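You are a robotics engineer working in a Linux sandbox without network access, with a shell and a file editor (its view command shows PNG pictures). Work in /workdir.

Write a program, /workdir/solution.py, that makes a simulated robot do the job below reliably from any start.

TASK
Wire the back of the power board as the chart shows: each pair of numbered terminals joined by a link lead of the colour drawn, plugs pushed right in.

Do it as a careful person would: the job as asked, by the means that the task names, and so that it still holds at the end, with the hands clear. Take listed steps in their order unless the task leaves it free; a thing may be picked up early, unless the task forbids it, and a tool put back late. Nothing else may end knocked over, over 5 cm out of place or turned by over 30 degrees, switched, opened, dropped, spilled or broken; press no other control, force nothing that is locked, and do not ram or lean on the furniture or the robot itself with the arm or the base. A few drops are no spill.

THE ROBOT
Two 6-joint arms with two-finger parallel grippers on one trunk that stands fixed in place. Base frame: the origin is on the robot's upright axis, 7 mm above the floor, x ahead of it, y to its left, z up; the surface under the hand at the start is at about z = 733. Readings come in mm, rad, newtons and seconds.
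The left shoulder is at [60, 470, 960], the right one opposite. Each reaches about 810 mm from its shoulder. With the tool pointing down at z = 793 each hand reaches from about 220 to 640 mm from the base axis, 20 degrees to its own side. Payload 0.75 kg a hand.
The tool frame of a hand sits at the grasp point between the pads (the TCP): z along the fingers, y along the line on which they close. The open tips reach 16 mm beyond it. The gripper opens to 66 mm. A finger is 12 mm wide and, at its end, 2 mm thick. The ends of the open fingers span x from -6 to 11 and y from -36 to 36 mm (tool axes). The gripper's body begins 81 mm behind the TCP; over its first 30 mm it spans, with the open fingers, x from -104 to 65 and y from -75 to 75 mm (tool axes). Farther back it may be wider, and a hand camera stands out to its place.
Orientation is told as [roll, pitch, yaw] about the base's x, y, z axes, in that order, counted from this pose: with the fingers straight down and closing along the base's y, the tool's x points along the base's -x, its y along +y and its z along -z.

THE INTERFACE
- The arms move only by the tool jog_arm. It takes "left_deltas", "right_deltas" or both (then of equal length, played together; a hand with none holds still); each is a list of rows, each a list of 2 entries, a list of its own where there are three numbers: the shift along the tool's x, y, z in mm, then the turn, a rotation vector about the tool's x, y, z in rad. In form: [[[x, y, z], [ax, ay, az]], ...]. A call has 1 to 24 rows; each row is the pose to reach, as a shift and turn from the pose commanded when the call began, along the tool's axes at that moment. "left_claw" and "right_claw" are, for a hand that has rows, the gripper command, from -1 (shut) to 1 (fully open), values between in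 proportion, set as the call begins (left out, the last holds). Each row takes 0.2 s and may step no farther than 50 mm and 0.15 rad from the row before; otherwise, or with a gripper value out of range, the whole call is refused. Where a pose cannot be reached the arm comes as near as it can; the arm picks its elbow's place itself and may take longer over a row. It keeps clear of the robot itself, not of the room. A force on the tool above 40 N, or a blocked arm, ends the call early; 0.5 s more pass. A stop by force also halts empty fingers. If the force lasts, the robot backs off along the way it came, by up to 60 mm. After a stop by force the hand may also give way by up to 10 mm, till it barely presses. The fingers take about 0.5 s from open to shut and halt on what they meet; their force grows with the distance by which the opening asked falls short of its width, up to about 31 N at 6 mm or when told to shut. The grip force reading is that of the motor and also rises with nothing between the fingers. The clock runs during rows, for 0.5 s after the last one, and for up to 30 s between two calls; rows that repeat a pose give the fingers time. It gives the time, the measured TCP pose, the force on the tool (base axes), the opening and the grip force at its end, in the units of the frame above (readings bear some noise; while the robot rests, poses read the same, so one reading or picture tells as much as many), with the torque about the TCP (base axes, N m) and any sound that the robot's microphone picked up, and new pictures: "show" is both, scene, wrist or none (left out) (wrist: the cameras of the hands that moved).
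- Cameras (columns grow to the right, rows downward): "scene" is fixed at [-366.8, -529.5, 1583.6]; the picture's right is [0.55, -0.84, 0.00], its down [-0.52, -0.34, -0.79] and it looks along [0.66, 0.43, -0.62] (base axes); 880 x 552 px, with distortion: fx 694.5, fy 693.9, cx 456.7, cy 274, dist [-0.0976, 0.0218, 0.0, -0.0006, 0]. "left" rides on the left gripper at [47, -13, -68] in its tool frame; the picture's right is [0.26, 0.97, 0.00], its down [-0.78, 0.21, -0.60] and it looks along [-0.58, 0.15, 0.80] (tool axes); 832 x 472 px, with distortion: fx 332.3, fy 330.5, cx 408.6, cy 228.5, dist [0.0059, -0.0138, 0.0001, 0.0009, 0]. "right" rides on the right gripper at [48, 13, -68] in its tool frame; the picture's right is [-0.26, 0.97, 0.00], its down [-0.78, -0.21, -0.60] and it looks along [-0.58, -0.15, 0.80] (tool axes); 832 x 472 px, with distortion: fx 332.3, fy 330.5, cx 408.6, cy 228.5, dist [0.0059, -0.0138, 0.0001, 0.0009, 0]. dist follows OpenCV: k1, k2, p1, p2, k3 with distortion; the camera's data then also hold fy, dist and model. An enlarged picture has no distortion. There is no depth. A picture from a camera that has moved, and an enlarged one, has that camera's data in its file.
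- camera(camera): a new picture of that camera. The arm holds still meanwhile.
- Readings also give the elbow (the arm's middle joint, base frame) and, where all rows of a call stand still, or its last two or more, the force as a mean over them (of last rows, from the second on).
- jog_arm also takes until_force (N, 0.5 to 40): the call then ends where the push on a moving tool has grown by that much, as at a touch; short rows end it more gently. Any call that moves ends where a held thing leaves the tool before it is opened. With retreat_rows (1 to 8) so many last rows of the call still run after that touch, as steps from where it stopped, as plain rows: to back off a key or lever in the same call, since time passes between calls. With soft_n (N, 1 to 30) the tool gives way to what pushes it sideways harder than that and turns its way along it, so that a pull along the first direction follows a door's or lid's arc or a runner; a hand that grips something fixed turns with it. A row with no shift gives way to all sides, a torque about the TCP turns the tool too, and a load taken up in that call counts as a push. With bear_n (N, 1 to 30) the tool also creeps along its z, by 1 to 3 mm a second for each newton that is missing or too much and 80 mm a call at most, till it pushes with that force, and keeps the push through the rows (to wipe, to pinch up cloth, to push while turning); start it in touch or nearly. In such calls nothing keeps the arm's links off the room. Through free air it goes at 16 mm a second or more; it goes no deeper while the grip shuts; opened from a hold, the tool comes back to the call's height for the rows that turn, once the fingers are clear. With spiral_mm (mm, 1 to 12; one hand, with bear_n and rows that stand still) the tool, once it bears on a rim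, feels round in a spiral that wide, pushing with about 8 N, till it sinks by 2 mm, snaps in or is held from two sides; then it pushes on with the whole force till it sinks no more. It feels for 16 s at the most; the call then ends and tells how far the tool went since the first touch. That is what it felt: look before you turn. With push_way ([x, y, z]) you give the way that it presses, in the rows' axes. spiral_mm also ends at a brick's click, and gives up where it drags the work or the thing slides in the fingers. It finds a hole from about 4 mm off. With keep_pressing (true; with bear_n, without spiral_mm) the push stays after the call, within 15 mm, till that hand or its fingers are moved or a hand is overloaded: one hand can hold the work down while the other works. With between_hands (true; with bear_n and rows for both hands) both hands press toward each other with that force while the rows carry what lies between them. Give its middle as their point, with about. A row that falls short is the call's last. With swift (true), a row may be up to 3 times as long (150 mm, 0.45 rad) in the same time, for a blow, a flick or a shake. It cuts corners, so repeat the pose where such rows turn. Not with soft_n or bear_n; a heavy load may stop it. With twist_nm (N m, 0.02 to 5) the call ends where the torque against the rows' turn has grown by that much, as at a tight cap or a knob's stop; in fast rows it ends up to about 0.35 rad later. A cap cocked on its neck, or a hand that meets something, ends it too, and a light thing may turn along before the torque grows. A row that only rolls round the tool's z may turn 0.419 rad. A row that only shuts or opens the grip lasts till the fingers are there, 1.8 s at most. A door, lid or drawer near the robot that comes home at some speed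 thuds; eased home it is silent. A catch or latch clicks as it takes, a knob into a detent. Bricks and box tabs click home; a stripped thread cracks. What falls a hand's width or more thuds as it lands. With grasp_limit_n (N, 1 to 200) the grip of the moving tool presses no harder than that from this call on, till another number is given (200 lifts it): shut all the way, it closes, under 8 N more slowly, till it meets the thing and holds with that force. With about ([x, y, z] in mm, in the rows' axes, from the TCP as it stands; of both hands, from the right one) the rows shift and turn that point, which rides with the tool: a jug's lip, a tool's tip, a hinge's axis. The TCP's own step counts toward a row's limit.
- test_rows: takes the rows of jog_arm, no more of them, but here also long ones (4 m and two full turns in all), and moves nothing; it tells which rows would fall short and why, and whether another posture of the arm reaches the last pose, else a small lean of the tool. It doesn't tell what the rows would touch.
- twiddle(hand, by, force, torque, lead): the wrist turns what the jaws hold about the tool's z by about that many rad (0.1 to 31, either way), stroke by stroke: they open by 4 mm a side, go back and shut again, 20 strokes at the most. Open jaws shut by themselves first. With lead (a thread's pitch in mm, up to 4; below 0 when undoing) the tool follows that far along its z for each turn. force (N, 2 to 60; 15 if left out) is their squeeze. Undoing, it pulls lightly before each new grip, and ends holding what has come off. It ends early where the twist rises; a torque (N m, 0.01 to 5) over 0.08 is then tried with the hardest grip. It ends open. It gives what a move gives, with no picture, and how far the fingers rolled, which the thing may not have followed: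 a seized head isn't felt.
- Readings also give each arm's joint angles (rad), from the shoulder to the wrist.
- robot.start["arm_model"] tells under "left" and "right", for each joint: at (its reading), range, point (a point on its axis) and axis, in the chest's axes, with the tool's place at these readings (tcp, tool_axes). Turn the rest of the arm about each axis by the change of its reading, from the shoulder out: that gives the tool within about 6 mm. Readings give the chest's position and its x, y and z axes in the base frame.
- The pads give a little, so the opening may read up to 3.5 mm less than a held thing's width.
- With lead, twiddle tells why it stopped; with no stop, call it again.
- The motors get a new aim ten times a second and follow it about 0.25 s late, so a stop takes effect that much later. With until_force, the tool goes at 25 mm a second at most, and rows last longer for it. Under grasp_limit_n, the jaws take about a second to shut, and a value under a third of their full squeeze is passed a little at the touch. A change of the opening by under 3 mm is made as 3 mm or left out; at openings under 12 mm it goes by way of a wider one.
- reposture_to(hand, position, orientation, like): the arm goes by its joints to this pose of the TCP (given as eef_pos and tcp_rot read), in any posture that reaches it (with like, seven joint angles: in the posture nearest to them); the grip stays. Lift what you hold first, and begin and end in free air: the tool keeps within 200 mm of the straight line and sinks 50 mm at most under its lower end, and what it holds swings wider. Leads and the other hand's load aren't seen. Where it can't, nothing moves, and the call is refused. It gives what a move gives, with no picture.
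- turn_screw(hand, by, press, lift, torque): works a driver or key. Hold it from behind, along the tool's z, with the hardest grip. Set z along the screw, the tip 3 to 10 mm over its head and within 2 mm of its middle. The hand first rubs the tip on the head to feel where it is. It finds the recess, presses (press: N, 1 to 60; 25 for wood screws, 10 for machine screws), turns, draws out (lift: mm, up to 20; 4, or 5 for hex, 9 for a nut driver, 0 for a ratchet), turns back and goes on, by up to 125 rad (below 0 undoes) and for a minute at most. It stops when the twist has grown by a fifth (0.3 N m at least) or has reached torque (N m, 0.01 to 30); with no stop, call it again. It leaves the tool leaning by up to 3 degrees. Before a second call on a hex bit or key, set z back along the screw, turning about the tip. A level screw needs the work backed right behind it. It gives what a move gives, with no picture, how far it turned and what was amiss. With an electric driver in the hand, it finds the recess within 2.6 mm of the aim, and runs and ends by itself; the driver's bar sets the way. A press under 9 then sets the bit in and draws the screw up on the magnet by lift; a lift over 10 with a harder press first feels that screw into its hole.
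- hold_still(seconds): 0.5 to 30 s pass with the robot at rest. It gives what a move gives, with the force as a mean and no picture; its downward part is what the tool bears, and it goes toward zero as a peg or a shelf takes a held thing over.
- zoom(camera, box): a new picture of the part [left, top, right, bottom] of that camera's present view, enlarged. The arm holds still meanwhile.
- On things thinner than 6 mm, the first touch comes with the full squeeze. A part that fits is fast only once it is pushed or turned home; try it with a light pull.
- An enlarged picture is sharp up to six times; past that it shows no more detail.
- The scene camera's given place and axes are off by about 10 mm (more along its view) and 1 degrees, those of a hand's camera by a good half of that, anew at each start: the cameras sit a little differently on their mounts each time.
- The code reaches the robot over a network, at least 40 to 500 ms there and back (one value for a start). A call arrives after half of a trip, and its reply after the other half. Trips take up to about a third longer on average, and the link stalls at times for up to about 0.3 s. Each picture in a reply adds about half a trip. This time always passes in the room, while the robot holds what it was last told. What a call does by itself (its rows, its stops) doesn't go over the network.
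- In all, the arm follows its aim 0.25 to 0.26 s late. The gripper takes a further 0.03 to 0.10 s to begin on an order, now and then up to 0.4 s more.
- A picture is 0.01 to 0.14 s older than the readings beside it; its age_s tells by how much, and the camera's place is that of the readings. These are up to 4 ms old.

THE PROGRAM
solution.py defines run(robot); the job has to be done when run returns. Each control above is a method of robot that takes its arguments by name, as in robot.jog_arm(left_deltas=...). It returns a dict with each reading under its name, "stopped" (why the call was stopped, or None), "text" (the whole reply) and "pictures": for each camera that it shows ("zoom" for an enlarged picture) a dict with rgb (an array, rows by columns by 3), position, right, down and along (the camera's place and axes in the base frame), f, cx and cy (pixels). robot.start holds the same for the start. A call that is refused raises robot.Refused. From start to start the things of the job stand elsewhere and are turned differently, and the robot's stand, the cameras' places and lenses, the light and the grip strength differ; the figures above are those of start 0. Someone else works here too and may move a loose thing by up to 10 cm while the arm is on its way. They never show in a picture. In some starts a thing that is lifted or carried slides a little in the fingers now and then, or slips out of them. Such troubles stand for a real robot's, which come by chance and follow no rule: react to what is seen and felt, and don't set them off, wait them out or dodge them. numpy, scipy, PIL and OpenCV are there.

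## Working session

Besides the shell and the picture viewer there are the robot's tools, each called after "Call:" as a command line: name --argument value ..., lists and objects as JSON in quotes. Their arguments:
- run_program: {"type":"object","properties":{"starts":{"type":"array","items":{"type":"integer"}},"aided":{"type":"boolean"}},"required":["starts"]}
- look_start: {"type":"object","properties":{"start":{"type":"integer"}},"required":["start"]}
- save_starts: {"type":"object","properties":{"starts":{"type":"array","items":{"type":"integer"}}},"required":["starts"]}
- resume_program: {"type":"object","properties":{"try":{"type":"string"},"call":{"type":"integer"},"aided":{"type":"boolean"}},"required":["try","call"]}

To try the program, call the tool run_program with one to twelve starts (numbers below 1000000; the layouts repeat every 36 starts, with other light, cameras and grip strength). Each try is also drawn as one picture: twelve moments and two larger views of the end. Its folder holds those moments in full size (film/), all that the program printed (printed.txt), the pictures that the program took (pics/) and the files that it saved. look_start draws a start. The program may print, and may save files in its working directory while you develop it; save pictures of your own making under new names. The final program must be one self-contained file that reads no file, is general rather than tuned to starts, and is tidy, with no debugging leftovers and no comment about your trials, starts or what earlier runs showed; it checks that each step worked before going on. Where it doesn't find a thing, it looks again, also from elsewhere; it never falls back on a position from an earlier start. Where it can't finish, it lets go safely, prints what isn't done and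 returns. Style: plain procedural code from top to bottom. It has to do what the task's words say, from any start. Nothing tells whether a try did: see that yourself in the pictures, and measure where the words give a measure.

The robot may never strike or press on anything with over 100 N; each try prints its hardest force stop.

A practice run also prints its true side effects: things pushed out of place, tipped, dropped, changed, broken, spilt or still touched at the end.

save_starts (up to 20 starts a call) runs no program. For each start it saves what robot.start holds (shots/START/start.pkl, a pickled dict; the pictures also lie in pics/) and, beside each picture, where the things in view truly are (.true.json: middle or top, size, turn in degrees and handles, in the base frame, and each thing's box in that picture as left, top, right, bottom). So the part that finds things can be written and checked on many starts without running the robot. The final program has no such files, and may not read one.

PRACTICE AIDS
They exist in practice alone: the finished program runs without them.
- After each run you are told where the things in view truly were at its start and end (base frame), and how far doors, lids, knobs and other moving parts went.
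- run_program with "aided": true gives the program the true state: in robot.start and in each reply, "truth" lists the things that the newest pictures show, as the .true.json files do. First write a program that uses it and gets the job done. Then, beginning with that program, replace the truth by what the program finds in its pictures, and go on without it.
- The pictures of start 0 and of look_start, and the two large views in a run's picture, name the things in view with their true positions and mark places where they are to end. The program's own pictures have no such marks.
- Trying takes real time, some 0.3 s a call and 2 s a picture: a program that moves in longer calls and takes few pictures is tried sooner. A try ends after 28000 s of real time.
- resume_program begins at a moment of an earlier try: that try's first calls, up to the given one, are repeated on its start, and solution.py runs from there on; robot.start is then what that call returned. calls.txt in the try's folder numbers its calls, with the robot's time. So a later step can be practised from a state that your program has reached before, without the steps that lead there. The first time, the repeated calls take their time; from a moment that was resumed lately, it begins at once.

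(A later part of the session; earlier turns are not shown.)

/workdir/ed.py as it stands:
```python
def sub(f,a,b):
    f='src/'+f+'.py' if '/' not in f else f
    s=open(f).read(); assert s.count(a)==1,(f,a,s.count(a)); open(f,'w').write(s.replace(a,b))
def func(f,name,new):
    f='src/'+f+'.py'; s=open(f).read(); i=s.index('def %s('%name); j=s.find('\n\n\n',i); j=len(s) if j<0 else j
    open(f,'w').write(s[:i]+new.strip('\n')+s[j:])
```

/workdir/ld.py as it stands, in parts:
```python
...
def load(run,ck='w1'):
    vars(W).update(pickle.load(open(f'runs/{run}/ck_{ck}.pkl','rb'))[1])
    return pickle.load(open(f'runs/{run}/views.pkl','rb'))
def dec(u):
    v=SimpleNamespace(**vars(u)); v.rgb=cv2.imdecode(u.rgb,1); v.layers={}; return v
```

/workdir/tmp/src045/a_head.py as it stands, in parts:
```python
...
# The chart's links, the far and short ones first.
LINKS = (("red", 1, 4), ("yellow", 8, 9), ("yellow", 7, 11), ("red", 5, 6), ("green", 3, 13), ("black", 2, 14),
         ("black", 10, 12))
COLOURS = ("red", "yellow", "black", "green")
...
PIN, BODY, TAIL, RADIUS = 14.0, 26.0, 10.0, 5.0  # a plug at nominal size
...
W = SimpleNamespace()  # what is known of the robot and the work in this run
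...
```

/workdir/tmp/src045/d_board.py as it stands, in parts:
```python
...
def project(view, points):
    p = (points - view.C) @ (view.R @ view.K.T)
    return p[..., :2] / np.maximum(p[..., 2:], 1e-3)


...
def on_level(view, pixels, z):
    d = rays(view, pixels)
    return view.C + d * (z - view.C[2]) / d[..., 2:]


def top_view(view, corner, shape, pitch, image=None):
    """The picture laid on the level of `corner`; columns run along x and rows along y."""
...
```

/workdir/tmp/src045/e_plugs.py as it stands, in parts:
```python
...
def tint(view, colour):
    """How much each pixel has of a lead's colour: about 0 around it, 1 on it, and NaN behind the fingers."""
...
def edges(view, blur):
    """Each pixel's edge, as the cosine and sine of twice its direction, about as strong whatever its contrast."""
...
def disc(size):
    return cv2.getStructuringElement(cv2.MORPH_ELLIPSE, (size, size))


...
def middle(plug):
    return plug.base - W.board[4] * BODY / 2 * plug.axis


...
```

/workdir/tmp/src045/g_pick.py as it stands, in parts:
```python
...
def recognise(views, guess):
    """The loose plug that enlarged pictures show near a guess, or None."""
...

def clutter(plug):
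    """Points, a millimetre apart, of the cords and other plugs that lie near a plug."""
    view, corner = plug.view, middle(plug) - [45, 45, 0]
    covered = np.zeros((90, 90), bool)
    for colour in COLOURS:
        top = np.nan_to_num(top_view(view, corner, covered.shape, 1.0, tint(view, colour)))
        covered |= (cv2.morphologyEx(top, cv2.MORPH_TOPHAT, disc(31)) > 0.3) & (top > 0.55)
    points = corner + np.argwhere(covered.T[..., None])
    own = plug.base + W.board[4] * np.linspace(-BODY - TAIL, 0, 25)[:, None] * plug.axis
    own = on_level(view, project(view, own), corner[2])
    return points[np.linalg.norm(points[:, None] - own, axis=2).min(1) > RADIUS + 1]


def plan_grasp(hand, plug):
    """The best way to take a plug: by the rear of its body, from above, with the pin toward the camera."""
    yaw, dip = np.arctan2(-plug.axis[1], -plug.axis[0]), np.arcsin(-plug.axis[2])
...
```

```bash
cd /workdir; cat ld.py; cat t61.py; cat ed.py; cat dev/dbg.py; cat dev/full.py; cat build.py; ls; ls tries 2>/dev/null | tail -30
```

```text
import glob,pickle,re,sys,os
exec(''.join(open(f).read() for f in sorted(glob.glob('src/*.py'))))
np.set_printoptions(suppress=True, linewidth=170, precision=1)
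def load(run,ck='w1'):
    vars(W).update(pickle.load(open(f'runs/{run}/ck_{ck}.pkl','rb'))[1])
    return pickle.load(open(f'runs/{run}/views.pkl','rb'))
def dec(u):
    v=SimpleNamespace(**vars(u)); v.rgb=cv2.imdecode(u.rgb,1); v.layers={}; return v
exec(open('ld.py').read())
np.set_printoptions(precision=2)
run=sys.argv[1]; E=[e for e in load(run,sys.argv[3]) if e[1]=='inspect' and e[4]['n']==int(sys.argv[2])]
vs=[dec(e[2]) for e in E]; e=E[1]; plug=recognise(vs,SimpleNamespace(base=e[4]['base'],axis=e[4]['axis'],colour=e[4]['colour'],view=vs[1]))
print(plug.base,plug.axis,W.board)
for hand in HANDS:
    yaw, dip = np.arctan2(-plug.axis[1], -plug.axis[0]), np.arcsin(-plug.axis[2])
    floor = max(min(middle(plug)[2], level(MAT + 2)) - 1, middle(plug)[2] - 7, ground(middle(plug)) + 1)
    fixed, loose = obstacles(middle(plug), floor), clutter(plug); print(hand,distance(hand,plug.base),len(loose),vars(plan_grasp(hand,plug)).get('cost'))
    for tilt in (-.15,0,.16,.3):
        R=attitude(yaw,tilt); p=plug.base-17*plug.axis-R@GRIP; x,y,_=((loose-p)@R).T
        print(tilt,reaches(hand,p,R),round(clearance(fixed,p,R,20),1),np.sum((x > -5) & (x < 11) & (np.abs(y) < 13)))
v=vs[1]; cv2.imwrite('tmp/m.png',cv2.resize(np.hstack([(np.nan_to_num(tint(v,c))*150).clip(0,255).astype(np.uint8) for c in COLOURS]),None,fx=.4,fy=.4))
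def sub(f,a,b):
    f='src/'+f+'.py' if '/' not in f else f
    s=open(f).read(); assert s.count(a)==1,(f,a,s.count(a)); open(f,'w').write(s.replace(a,b))
def func(f,name,new):
    f='src/'+f+'.py'; s=open(f).read(); i=s.index('def %s('%name); j=s.find('\n\n\n',i); j=len(s) if j<0 else j
    open(f,'w').write(s[:i]+new.strip('\n')+s[j:])
# ---------------------------------------------------------------- development only
import pickle, base64, zlib, time, traceback
np.set_printoptions(suppress=True, linewidth=170, precision=2)
LOG=[]; DBG=SimpleNamespace(n=0,truth=[],scene=None)
class Spy:
    def __init__(s,r): s.r=r; s.start=r.start; s.Refused=r.Refused; DBG.truth=r.start.get('truth') or []
    def __getattr__(s,name):
        def f(**kw):
            if DBG.n>2200: raise TimeoutError('call cap')
            out=getattr(s.r,name)(**kw); DBG.n+=1
            if out.get('truth'): DBG.truth=out['truth']
            LOG.append((DBG.n,name,kw,{k:v for k,v in out.items() if k!='pictures'}))
            return out
        return f
def checkpoint(name):
    st={k:v for k,v in vars(W).items() if k not in('robot',)}
    st['reading']={k:v for k,v in W.reading.items() if k not in('pictures','truth')}
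    pickle.dump((DBG.n,st),open(f'ck_{name}.pkl','wb')); say('ck',name)
def restore(robot):
    DBG.n,st=pickle.loads(zlib.decompress(base64.b64decode(STATE))); vars(W).update(st); W.robot=Spy(robot)
    W.at_rest=False
    if 'left_eef_pos' in robot.start: W.reading=robot.start
    if not hasattr(W,'aim'): W.aim={}; W.strain={}; forget_aim('left'); forget_aim('right')
def dump(): pickle.dump(LOG,open('log.pkl','wb'))
def tplugs(colour=''): return [t for t in DBG.truth if colour+' link plug' in t['name']]
def near(hand):
    p,R=pose(hand); t=min(tplugs(),key=lambda t:np.linalg.norm(t['centre']-p))
    return f"plug{t['centre']} y{t.get('yaw')} t{t.get('tilt')} intool{np.round(R.T@(np.array(t['centre'])-p),1)}"
def stt(h):
    r=W.reading; return f"p{np.round(pose(h)[0],1)} F{r[h+'_wrist_force']} w{r[h+'_gripper_width']} s{np.round(W.strain[h]*1000).astype(int)}"
def szoom(P,half=60):
    if DBG.scene is None: DBG.scene=as_view(W.robot.camera(camera='scene')['pictures']['scene'])
    u=project(DBG.scene,np.array(P,float))
    r=W.robot.zoom(camera='scene',box=[int(v) for v in (max(0,u[0]-half*1.75),max(0,u[1]-half),min(880,u[0]+half*1.75),min(552,u[1]+half))]); savepic((r['pictures']['zoom']['rgb']*1.4).clip(0,255).astype(np.uint8),'scene')
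def aimbox(hand,P,half):
    C,R=camera_pose(hand,*pose(hand)); u=project(SimpleNamespace(C=C,R=R,K=W.lens[hand]),np.array(P,float))
    w=half*832/472; x=np.clip(u[0],w,832-w); y=np.clip(u[1],half,472-half)
    return look(hand,(x-w,y-half,x+w,y+half))
rad=np.radians
def watch(hand,P,az,el,dist,go=True):
    """put a camera so that it sees P from about azimuth az, elevation el"""
    best=None; rng=np.random.default_rng(0)
    for k in range(6000):
        s=rng.uniform()**2; a,e,d=az+s*rng.uniform(-1,1),el+s*rng.uniform(-.1,.4),dist+s*rng.uniform(0,200)
        cost=abs(a-az)+abs(e-el)+(d-dist)/400
        if best is not None and cost>best[0]: continue
        R=attitude(a+rng.uniform(-.6,.6),rng.uniform(-.3,1.3),rng.uniform(-.3,.3)); C=P-d*(heading(a)*np.cos(e)-UP*np.sin(e))
        c0,A=camera_pose(hand,np.zeros(3),R); p=C-c0; x,y,z=A.T@(P-C)
        if z<=0 or abs(x/z)>.6 or not -.55<y/z<-.15 or p[2]<W.top+45: continue
        body=p+np.array([[65,0,-81],[65,0,-200],[0,0,-270]])@R.T
        if (body[:,2]<np.where(body[:,0]<220,870,810)).any(): continue
        q=inverse(hand,p,R)
        if joint_margin(hand,q)>0.05: best=(cost,q,(a,e,d))
    if best is None: print('no watch pose'); return
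    print('watch',np.array(best[2]))
    if go: swing(hand,best[1],width=66)
def lean_of(hand):
    """in-hand angle of the nearest plug from truth"""
    p,R=pose(hand); t=min(tplugs(),key=lambda t:np.linalg.norm(t['centre']-p)); a,b=rad(t.get('yaw',0)-90),rad(t['tilt'])
    c=[R.T@(s*heading(a)*np.sin(b)-UP*np.cos(b)) for s in(1,-1)]; c+=[-x for x in c]; d=min([x for x in c if x[0]+x[2]>0],key=lambda d:abs(d[1]))
    return 'inhand %.0f/%.0f'%(np.degrees(np.arctan2(d[0],d[2])),np.degrees(d[1]))

def drawplug(im,v,pl,col=(255,255,0),txt=None):
    s=W.board[4]; sight=unit(pl.base-v.C); ac=unit(np.cross(pl.axis,sight)); al=np.cross(sight,ac)*abs(pl.axis@sight)
    half=[(PIN,.4,1),(PIN,1.1,0),(PIN-2,1.75,0),(0,1.75,4.6),(0,3.6,3.5),(0,5,0),(-BODY,5,0),(-BODY,3.6,-3.5),(-BODY-TAIL,2.6,0)]
    P=pl.base+s*np.array(half+[(a,-b,c) for a,b,c in half[::-1]])@np.array([pl.axis,ac,al]); u=project(v,P)
    cv2.polylines(im,[np.round(u.clip(-9e3,9e3)*16).astype(np.int32)],True,col,1,cv2.LINE_AA,4)
    cv2.putText(im,txt if txt is not None else '%.2f'%pl.score,tuple(int(x) for x in u[0].clip(-9e3,9e3)+[14,0]),0,.5,col,1,cv2.LINE_AA)

DBG.k=0; DBG.views=[]; DBG.verbose=False
def keep(kind,v,**kw):
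    u=SimpleNamespace(**{k:x for k,x in vars(v).items() if k!='layers'}); u.rgb=cv2.imencode('.jpg',v.rgb,[1,97,cv2.IMWRITE_JPEG_SAMPLING_FACTOR,0x111111])[1]; u.board=W.board.copy()
    DBG.views.append((v.hand,kind,u,DBG.truth,kw))
def savepic(im,name):
    DBG.k+=1; cv2.putText(im,f'{DBG.n} {name}',(5,22),0,.7,(255,255,0),2); cv2.imwrite(f'd{DBG.n:04d}_{name}.jpg',im[...,::-1])
def truth_held(hand,colour):
    p,R=pose(hand); ts=tplugs(colour)
    if not ts: return ''
    t=min(ts,key=lambda t:np.linalg.norm(t['centre']-p)); return f"truth{t['centre']} y{t.get('yaw')} t{t.get('tilt')}" if np.linalg.norm(t['centre']-p)<60 else ''
def wrap(name,after=None,before=None):
    if name not in globals(): return
    f=globals()[name]
    def g(*a,**k):
        if before: before(*a,**k)
        r=f(*a,**k)
        if after: after(r,*a,**k)
        return r
    globals()[name]=g
def say(*a): print(f'[{DBG.n}]',*a,file=open('say.txt','a'))
def tnear(P,colour):
    ts=tplugs(colour)
    if not ts: return ''
    t=min(ts,key=lambda t:np.linalg.norm(t['centre']-P)); return 'truth d%s t%s'%(np.round(t['centre']-P).astype(int).tolist(),t.get('tilt')) if np.linalg.norm(t['centre']-P)<40 else ''
def _loose(r,v,colour,*a):
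    if not DBG.searching: return
    im=v.rgb.copy()
    for p in r: drawplug(im,v,p,(0,255,255))
    savepic(im,'survey'); keep('survey',v,colour=colour,n=DBG.n); say('survey',v.hand,colour,to_board(v.spot).round(),[(to_board(p.base)[:2].round().astype(int).tolist(),round(float(p.score),2)) for p in r])
DBG.searching=False
def _recognise(r,views,guess):
    kind='inspect' if len(views)>1 else 'confirm'; ims=[]
    for v in views:
        im=v.rgb.copy(); dot=project(v,middle(guess)).clip(-9e3,9e3).astype(int); cv2.circle(im,tuple(dot),4,(255,0,255),-1)
        if r is not None: drawcont(im,v,r.base,r.axis)
        ims.append(cv2.resize(im,(832,472)) if len(views)==1 else cv2.resize(im,(832,472))[:,208:624]); keep(kind,v,colour=guess.colour,n=DBG.n,base=guess.base,axis=guess.axis)
    savepic(np.hstack(ims),kind+('_no' if r is None else ''))
    if r is None: say(kind,'NONE',guess.colour,to_board(middle(guess)).round(),'%.2f'%guess.score)
    else: say(kind,r.colour,to_board(r.base),r.axis,'s%d'%(100*r.score),'t%.0f'%np.degrees(np.arccos(-r.axis[2])),'moved',r.base-guess.base,tnear(r.base-11*r.axis,r.colour))
def _held(r,v,colour,*a):
    hand=v.hand; p,R=v.tool; im=v.rgb.copy(); drawcont(im,v,p+R@r.base,R@r.axis); savepic(im,'held'); keep('held',v,colour=colour,n=DBG.n)
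    a=R@r.axis; say('held angle %.0f y %.1f out %.1f tip'%(np.degrees(r.angle),np.degrees(r.axis[1]),(r.base-GRIP)@r.axis),r.tip,'s%d'%(100*r.score),'w',opening(hand),'world y%.0f t%.0f'%(np.degrees(np.arctan2(a[1],a[0]))-90,np.degrees(np.arccos(-a[2]))),truth_held(hand,colour))
def _follow(r,hand,path,push=None,**k):
    if r: say('STOPPED',r)
    if DBG.verbose: p,R=pose(hand); g,A=forward(hand,path[-1]); say('   at',to_board(p+R@[10,0,35])*W.board[4],'miss',p-g+(R-A)@[10,0,35],'push',push,'F',W.reading[hand+'_wrist_force'],'w',opening(hand))
def verbose(on): return lambda *a,**k: setattr(DBG,'verbose',on)
def _flush(r,v,c,hole):
    n=int(np.linalg.norm(from_board(SOCKETS)-hole,axis=1).argmin())+1; savepic(v.rgb.copy(),'seated'); keep('seated',v,hole=hole,n=DBG.n,number=n,fitted=dict(W.fitted)); say('FLUSH',n,r)
def _seat(r,h,n,hole,gap):
    DBG.verbose=False
    ts=[t for t in tplugs() if np.linalg.norm((t['centre']-hole)[:2])<14]; say('SEATED',n,n in W.home,[(t['centre'],t.get('tilt')) for t in ts])
def _press(r,h,R,hole,gap,sway): say('PRESS %s gap %.2f lean %.2f w %.2f d %.0f F %.1f was %.1f'%(h,r,-R[2,0],opening(h)/W.board[4],distance(h,hole),pressing(h),gap))
def final_truth():
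    out={}
    for h,ns in (('left',range(1,9)),('right',range(9,15))):
        survey(h,from_board([-70,80*SIDE[h],0]))
        for n in ns:
            v=look_at(h,socket_at(n)+15*UP,20); keep('end',v,number=n,n=DBG.n); c=[l[0] for l in LINKS if n in l[1:]][0]
            ts=[t for t in tplugs(c) if np.linalg.norm((t['centre']-socket_at(n))[:2])<14]
            out[n]=ts[0]['centre'][2] if ts else None
    zs=[z for z in out.values() if z]; m=np.median(zs) if zs else 0
    print('END z',m,'odd',{n:z and z-m for n,z in out.items() if z is None or abs(z-m)>1})
def overview(h):
    v=survey(h,from_board([-45,40*SIDE[h],0])); savepic(v.rgb.copy(),'board')
def hooks():
    global print
    import builtins
    def print(*a,**k):
        if 'file' in k: builtins.print(*a,**k)
        else: say('!!',*a); builtins.print(f'[{DBG.n}]',*[str(x)[:70] for x in a])
    wrap('look',lambda r,*a:setattr(DBG,'last',r)); wrap('loose_plugs',_loose); wrap('recognise',_recognise); wrap('held_plug',_held); wrap('follow',_follow)
    wrap('search',lambda r,l:(setattr(DBG,'searching',False),say('chosen',to_board(r[0].base).round(),r[1])),lambda l:setattr(DBG,'searching',True))
    wrap('plan_grasp',lambda r,h,p,*a:say('   plan',h,'%.2f'%r.cost,getattr(r,'width',None),getattr(r,'fit_to_use',None)))
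    wrap('pick',lambda r,h,*a:say('picked',r,'w',opening(h)))
    wrap('ring_near',lambda r,v,n:say('ring',n,None if r is None else r-socket_at(n)))
    wrap('press',_press); wrap('rise',lambda r,*a:r or print('SNAG')); wrap('back_out',lambda r,h,*a:say('back',(r[0]+r[1]@FINGERTIP-pose(h)[0]-pose(h)[1]@FINGERTIP).round(),np.arccos(-pose(h)[1][2,2]).round(2),np.arccos(-r[1][2,2]).round(2))); wrap('check_place',lambda r,h:keep('place',DBG.last,n=DBG.n)); wrap('rake',None,lambda h,hole,w:print('rake',w[:2])); wrap('sweep',None,lambda h,t,R,ring,w:print('sweep',w[:2])); wrap('looks_flush',_flush); wrap('feel_in',lambda r,*a:say('LANDED',r)); wrap('revisit',None,lambda h,n:print('revisit',n)); wrap('standing_plug',_standing); wrap('pick',verbose(False),verbose(True)); wrap('insert',verbose(False),verbose(True)); wrap('seat',_seat,verbose(True)); wrap('let_go',None,lambda *a:(setattr(DBG,'verbose',False),setattr(DBG,'searching',False),savepic(look(min(HANDS,key=lambda h:-np.linalg.norm(pose(h)[0]-parking(h)))).rgb.copy(),'trouble')))
    wrap('swivel',verbose(False),lambda h,held,a,*k:(say('swivel to %.0f'%np.degrees(a),k),setattr(DBG,'verbose',True)))
    wrap('fit_plug',None,lambda l,n:say('=== FIT',l.colour,n,l.hand)); wrap('stage',None,lambda *a:say('stage'))
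    wrap('take_stock',lambda r:say('stock',{k:to_board(p)[:,:2].round().astype(int).tolist() for k,p in W.stock.items()}))
    DBG.wired=0
    def _wire(r,l):
        DBG.wired+=1
        if DBG.wired<=7: overview(min(HANDS,key=lambda h:abs(pose(h)[0][1]))); checkpoint('w%d'%DBG.wired)
    wrap('wire',_wire); wrap('check_board',lambda r:savepic(DBG.last.rgb.copy(),'final'))
def finish(): pickle.dump(DBG.views,open('views.pkl','wb'))
def drawcont(im,v,base,axis,col=(0,255,255)):
    a,b,w=contour(v,base[None],axis[None])
    for s,e,k in zip(a[0],b[0],w[0]):
        if k>0.2: cv2.line(im,tuple(np.round(s.clip(-9e3,9e3)*16).astype(int)),tuple(np.round(e.clip(-9e3,9e3)*16).astype(int)),col,1,cv2.LINE_AA,4)
def _standing(r,v,c,n):
    im=v.rgb.copy(); keep('standing',v,number=n,n=DBG.n)
    if r: drawcont(im,v,r.base,r.axis)
    savepic(im,'standing'); say('standing',n,r and '%.2f gap %.1f'%(r.score,(r.base-socket_at(n))[2]))
_run=run
def run(robot):
    hooks()
    try:
        _run(Spy(robot))
        if DBG.truth: final_truth()
    except Exception: traceback.print_exc(file=__import__('sys').stdout)
    finish()
import sys,glob,pickle,zlib,base64
# build.py [driver [checkpoint]]
src=''.join(open(f).read() for f in sorted(glob.glob('src/*.py')))
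if len(sys.argv)>1:
    src+=open('dev/dbg.py').read()
    if len(sys.argv)>2:
        f=glob.glob(sys.argv[2])[0]; b=open(f,'rb').read(); print(f,'call',pickle.loads(b)[0])
        src+='STATE=%r\n'%base64.b64encode(zlib.compress(b))
    src+=open('dev/'+sys.argv[1]+'.py').read()
open('solution.py','w').write(src.rstrip()+'\n')
compile(src,'solution.py','exec')
build.py
dev
dm.py
ed.py
hd.py
hov.py
ld.py
lg.py
ml.py
mm.py
montage.py
mp.py
pics
pm.py
runs
shots
sl.sh
solution.py
src
st.py
st2.py
start0
t1.py
t10.py
t11.py
t12.py
t13.py
t2.py
t20.py
t21.py
t22.py
t23.py
t24.py
t25.py
t26.py
t27.py
t28.py
t29.py
t3.py
t30.py
t31.py
t32.py
t33.py
t34.py
t35.py
t36.py
t4.py
t40.py
t41.py
t42.py
t43.py
t44.py
t45.py
t46.py
t47.py
t48.py
t5.py
t50.py
t51.py
t52.py
t53.py
t54.py
t55.py
t56.py
t57.py
t58.py
t59.py
t6.py
t60.py
t61.py
t7.py
t8.py
t9.py
tmp
```

```bash
cd /workdir; cat > /tmp/e1.py <<'EOF'
from ed import *
sub('a_head','''LINKS = (("red", 1, 4), ("yellow", 8, 9), ("yellow", 7, 11), ("red", 5, 6), ("green", 3, 13), ("black", 2, 14),
         ("black", 10, 12))''','''LINKS = (("red", 1, 4), ("yellow", 8, 9), ("yellow", 7, 11), ("red", 5, 6), ("black", 10, 12), ("green", 3, 13),
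         ("black", 2, 14))''')
func('g_pick','clutter','''
def clutter(plug):
    """Points, a millimetre apart, of the cords and other plugs near a plug; unlike shadows they have sharp edges."""
    view, corner = plug.view, middle(plug) - [45, 45, 0]
    points = corner + np.mgrid[:90, :90, :1].T[0]
    own = plug.base + W.board[4] * np.linspace(-BODY - TAIL, 0, 25)[:, None] * plug.axis
    away = np.linalg.norm(points[:, :, None] - on_level(view, project(view, own), corner[2]), axis=3).min(2)
    covered = np.zeros(away.shape, bool)
    for colour in COLOURS:
        top = np.nan_to_num(top_view(view, corner, covered.shape, 1.0, tint(view, colour)))
        sharp = (np.hypot(*np.gradient(top)) > 0.2) & (away > RADIUS + 2.5)
        covered |= ((cv2.morphologyEx(top, cv2.MORPH_TOPHAT, disc(31)) > 0.3) & (top > 0.55)
                    & (cv2.dilate(sharp.astype(np.uint8), disc(7)) > 0))
    return points[covered & (away > RADIUS + 1)]
''')
EOF
PYTHONPATH=. python3 /tmp/e1.py
cat > t62.py <<'EOF'
exec(open('ld.py').read())
def old(plug):
    view, corner = plug.view, middle(plug) - [45, 45, 0]
    covered = np.zeros((90, 90), bool)
    for colour in COLOURS:
        top = np.nan_to_num(top_view(view, corner, covered.shape, 1.0, tint(view, colour)))
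        covered |= (cv2.morphologyEx(top, cv2.MORPH_TOPHAT, disc(31)) > 0.3) & (top > 0.55)
    points = corner + np.argwhere(covered.T[..., None])
    own = plug.base + W.board[4] * np.linspace(-BODY - TAIL, 0, 25)[:, None] * plug.axis
    own = on_level(view, project(view, own), corner[2])
    return points[np.linalg.norm(points[:, None] - own, axis=2).min(1) > RADIUS + 1]
ims=[]
for spec in sys.argv[1:]:
    run,sel=spec.split(':'); V=[e for e in load(run,'w2') if e[1]=='inspect']
    ns=sorted({e[4]['n'] for e in V}); ns=[int(x) for x in sel.split(',')] if sel[0].isdigit() else [n for n in ns if any(e[4]['n']==n and e[4]['colour']==sel for e in V)][:3]
    for n in ns:
        E=[e for e in V if e[4]['n']==n]; vs=[dec(e[2]) for e in E]; e=E[1]
        plug=recognise(vs,SimpleNamespace(base=e[4]['base'],axis=e[4]['axis'],colour=e[4]['colour'],view=vs[1]))
        if plug is None: continue
        corner=middle(plug)-[45,45,0]; im=top_view(vs[1],corner,(360,360),.25).copy()
        for P,c in((old(plug),(255,0,255)),(clutter(plug),(0,255,255))):
            for q in P: cv2.circle(im,tuple(int(x) for x in (q-corner)[:2]*4),1,c,-1)
        cv2.putText(im,f'{run} {n}',(3,15),0,.5,(255,255,0)); ims.append(im[...,::-1])
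while len(ims)%4: ims.append(0*ims[0])
cv2.imwrite('tmp/m.png',np.vstack([np.hstack(ims[i:i+4]) for i in range(0,len(ims),4)]))
EOF
OMP_NUM_THREADS=1 python3 t62.py 045_start22:371 045_start1:black 045_start17:black 045_start22:yellow 045_start8:green
```

```text
(no output)
```

View /workdir/tmp/m.png

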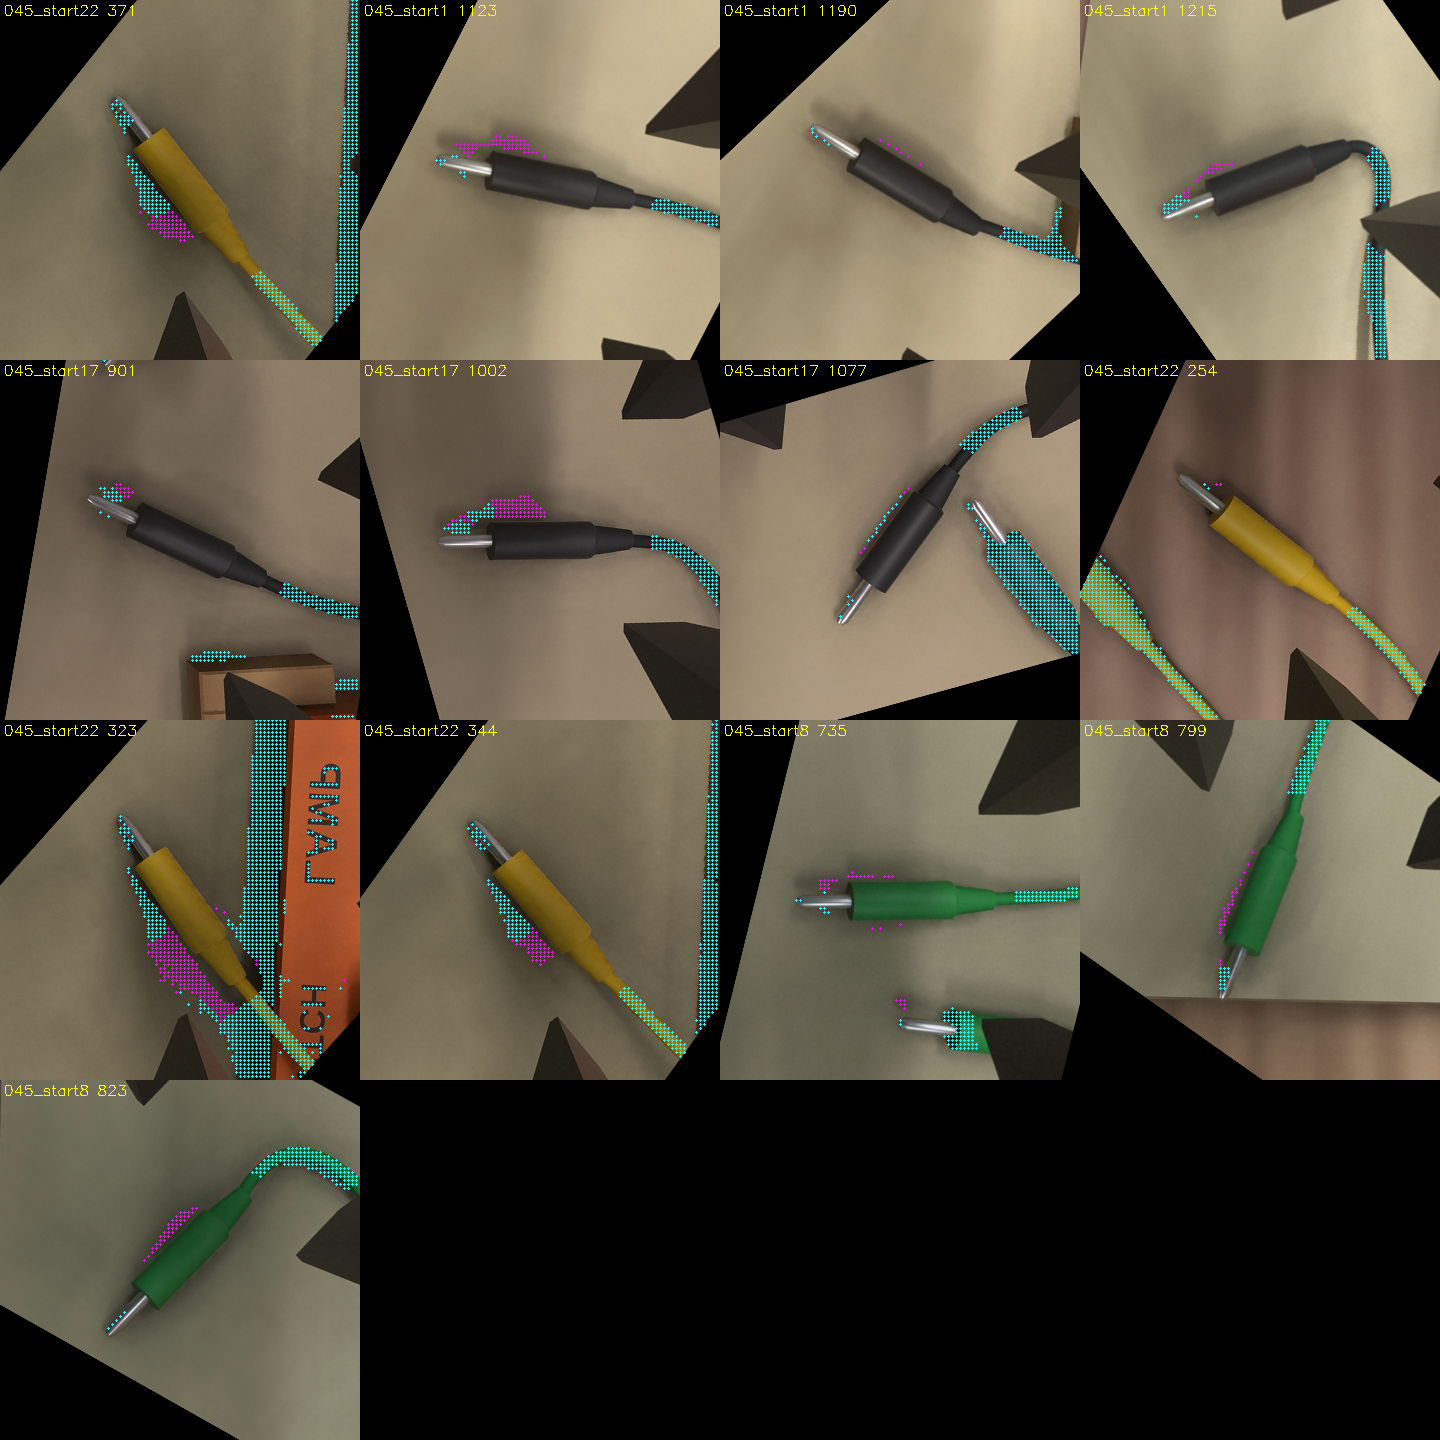

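```bash
cd /workdir; cat > /tmp/e1.py <<'EOF'
from ed import *
func('g_pick','clutter','''
def clutter(plug):
    """Points, a millimetre apart, of the cords and other plugs near a plug; unlike shadows they have sharp edges."""
    view, corner = plug.view, middle(plug) - [45, 45, 0]
    points = corner + np.mgrid[:90, :90, :1].T[0]
    own = plug.base + W.board[4] * np.linspace(-BODY - TAIL, PIN - RADIUS, 30)[:, None] * plug.axis
    away = np.linalg.norm(points[:, :, None] - on_level(view, project(view, own), corner[2]), axis=3).min(2)
    light = np.log(cv2.GaussianBlur(view.rgb.astype(np.float32), (0, 0), 1.5) + 12)
    slope = np.hypot(*np.gradient(top_view(view, corner, away.shape, 1.0, light), axis=(0, 1))).max(2)
    sharp = cv2.dilate(np.uint8((slope > 0.17) & (away > RADIUS + 2)), disc(7)) > 0
    covered = np.zeros(away.shape, bool)
    for colour in COLOURS:
        top = np.nan_to_num(top_view(view, corner, away.shape, 1.0, tint(view, colour)))
        covered |= (cv2.morphologyEx(top, cv2.MORPH_TOPHAT, disc(31)) > 0.3) & (top > 0.55)
    return points[covered & sharp & (away > RADIUS + 1)]
''')
EOF
PYTHONPATH=. python3 /tmp/e1.py
OMP_NUM_THREADS=1 python3 t62.py 045_start22:371,323 045_start17:1002,1077 045_start18:black 045_start7:black 045_start11:black 045_start13:black; python3 -c "
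import cv2; im=cv2.imread('tmp/m.png'); cv2.imwrite('tmp/m.png',cv2.resize(im,None,fx=.75,fy=.75,interpolation=cv2.INTER_AREA))"
```

```text
(no output)
```

View /workdir/tmp/m.png

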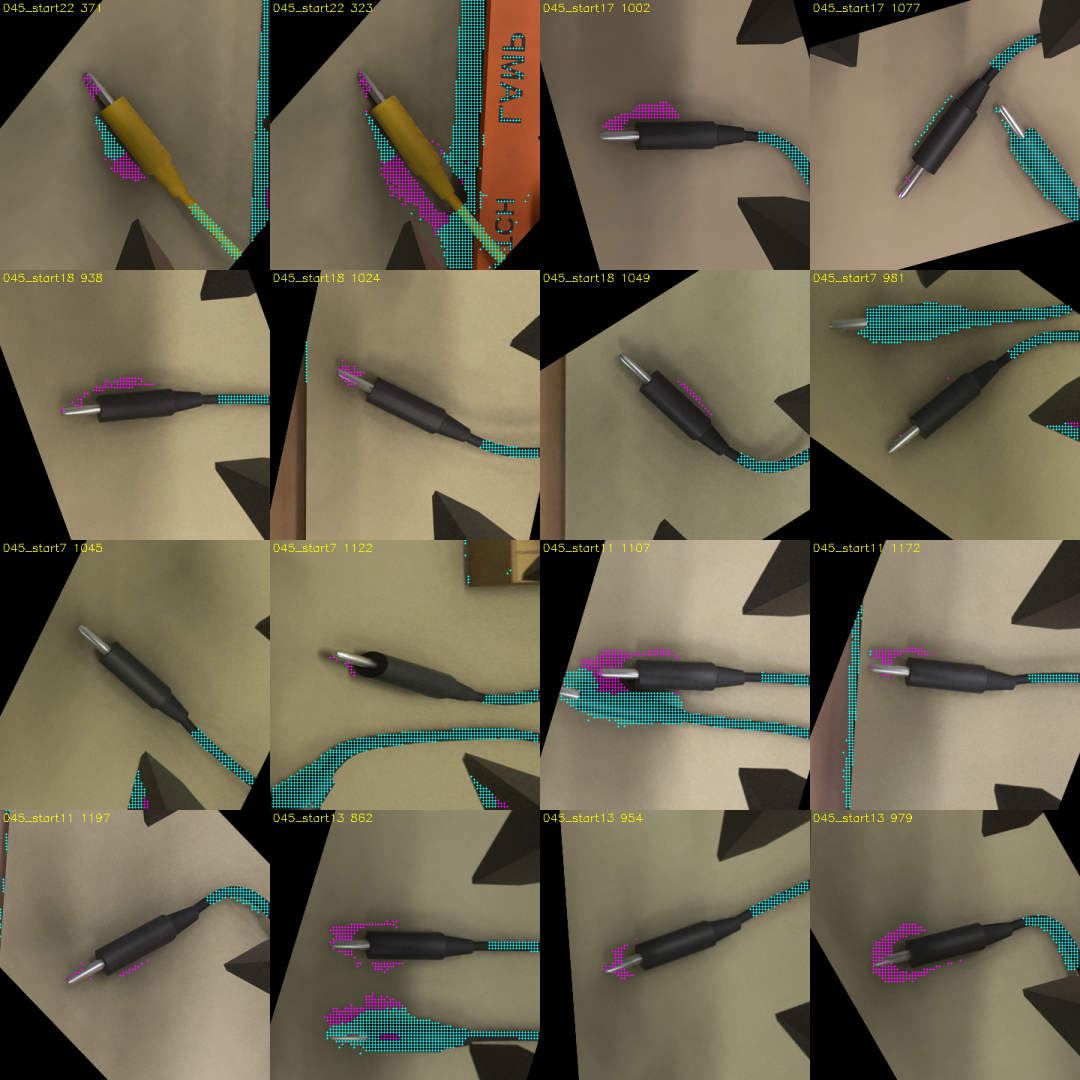

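```bash
cd /workdir; cat > /tmp/e1.py <<'EOF'
from ed import *
sub('g_pick','''    slope = np.hypot(*np.gradient(top_view(view, corner, away.shape, 1.0, light), axis=(0, 1))).max(2)
    sharp = cv2.dilate(np.uint8((slope > 0.17) & (away > RADIUS + 2)), disc(7)) > 0
''','''    slope = np.hypot(*np.gradient(light, axis=(0, 1))).max(2) * view.K[0, 0] / np.linalg.norm(plug.base - view.C)
    slope = top_view(view, corner, away.shape, 1.0, cv2.dilate(slope, disc(5)))
    sharp = cv2.dilate(np.uint8((slope > 0.35) & (away > RADIUS + 2)), disc(7)) > 0
''')
EOF
PYTHONPATH=. python3 /tmp/e1.py
OMP_NUM_THREADS=1 python3 t62.py 045_start22:371,323 045_start17:1077 045_start11:1107 045_start13:862 045_start7:981 045_start16:black 045_start19:black 045_start21:red ; python3 -c "
import cv2; im=cv2.imread('tmp/m.png'); cv2.imwrite('tmp/m.png',cv2.resize(im,None,fx=.7,fy=.7,interpolation=cv2.INTER_AREA))"
```

```text
(no output)
```

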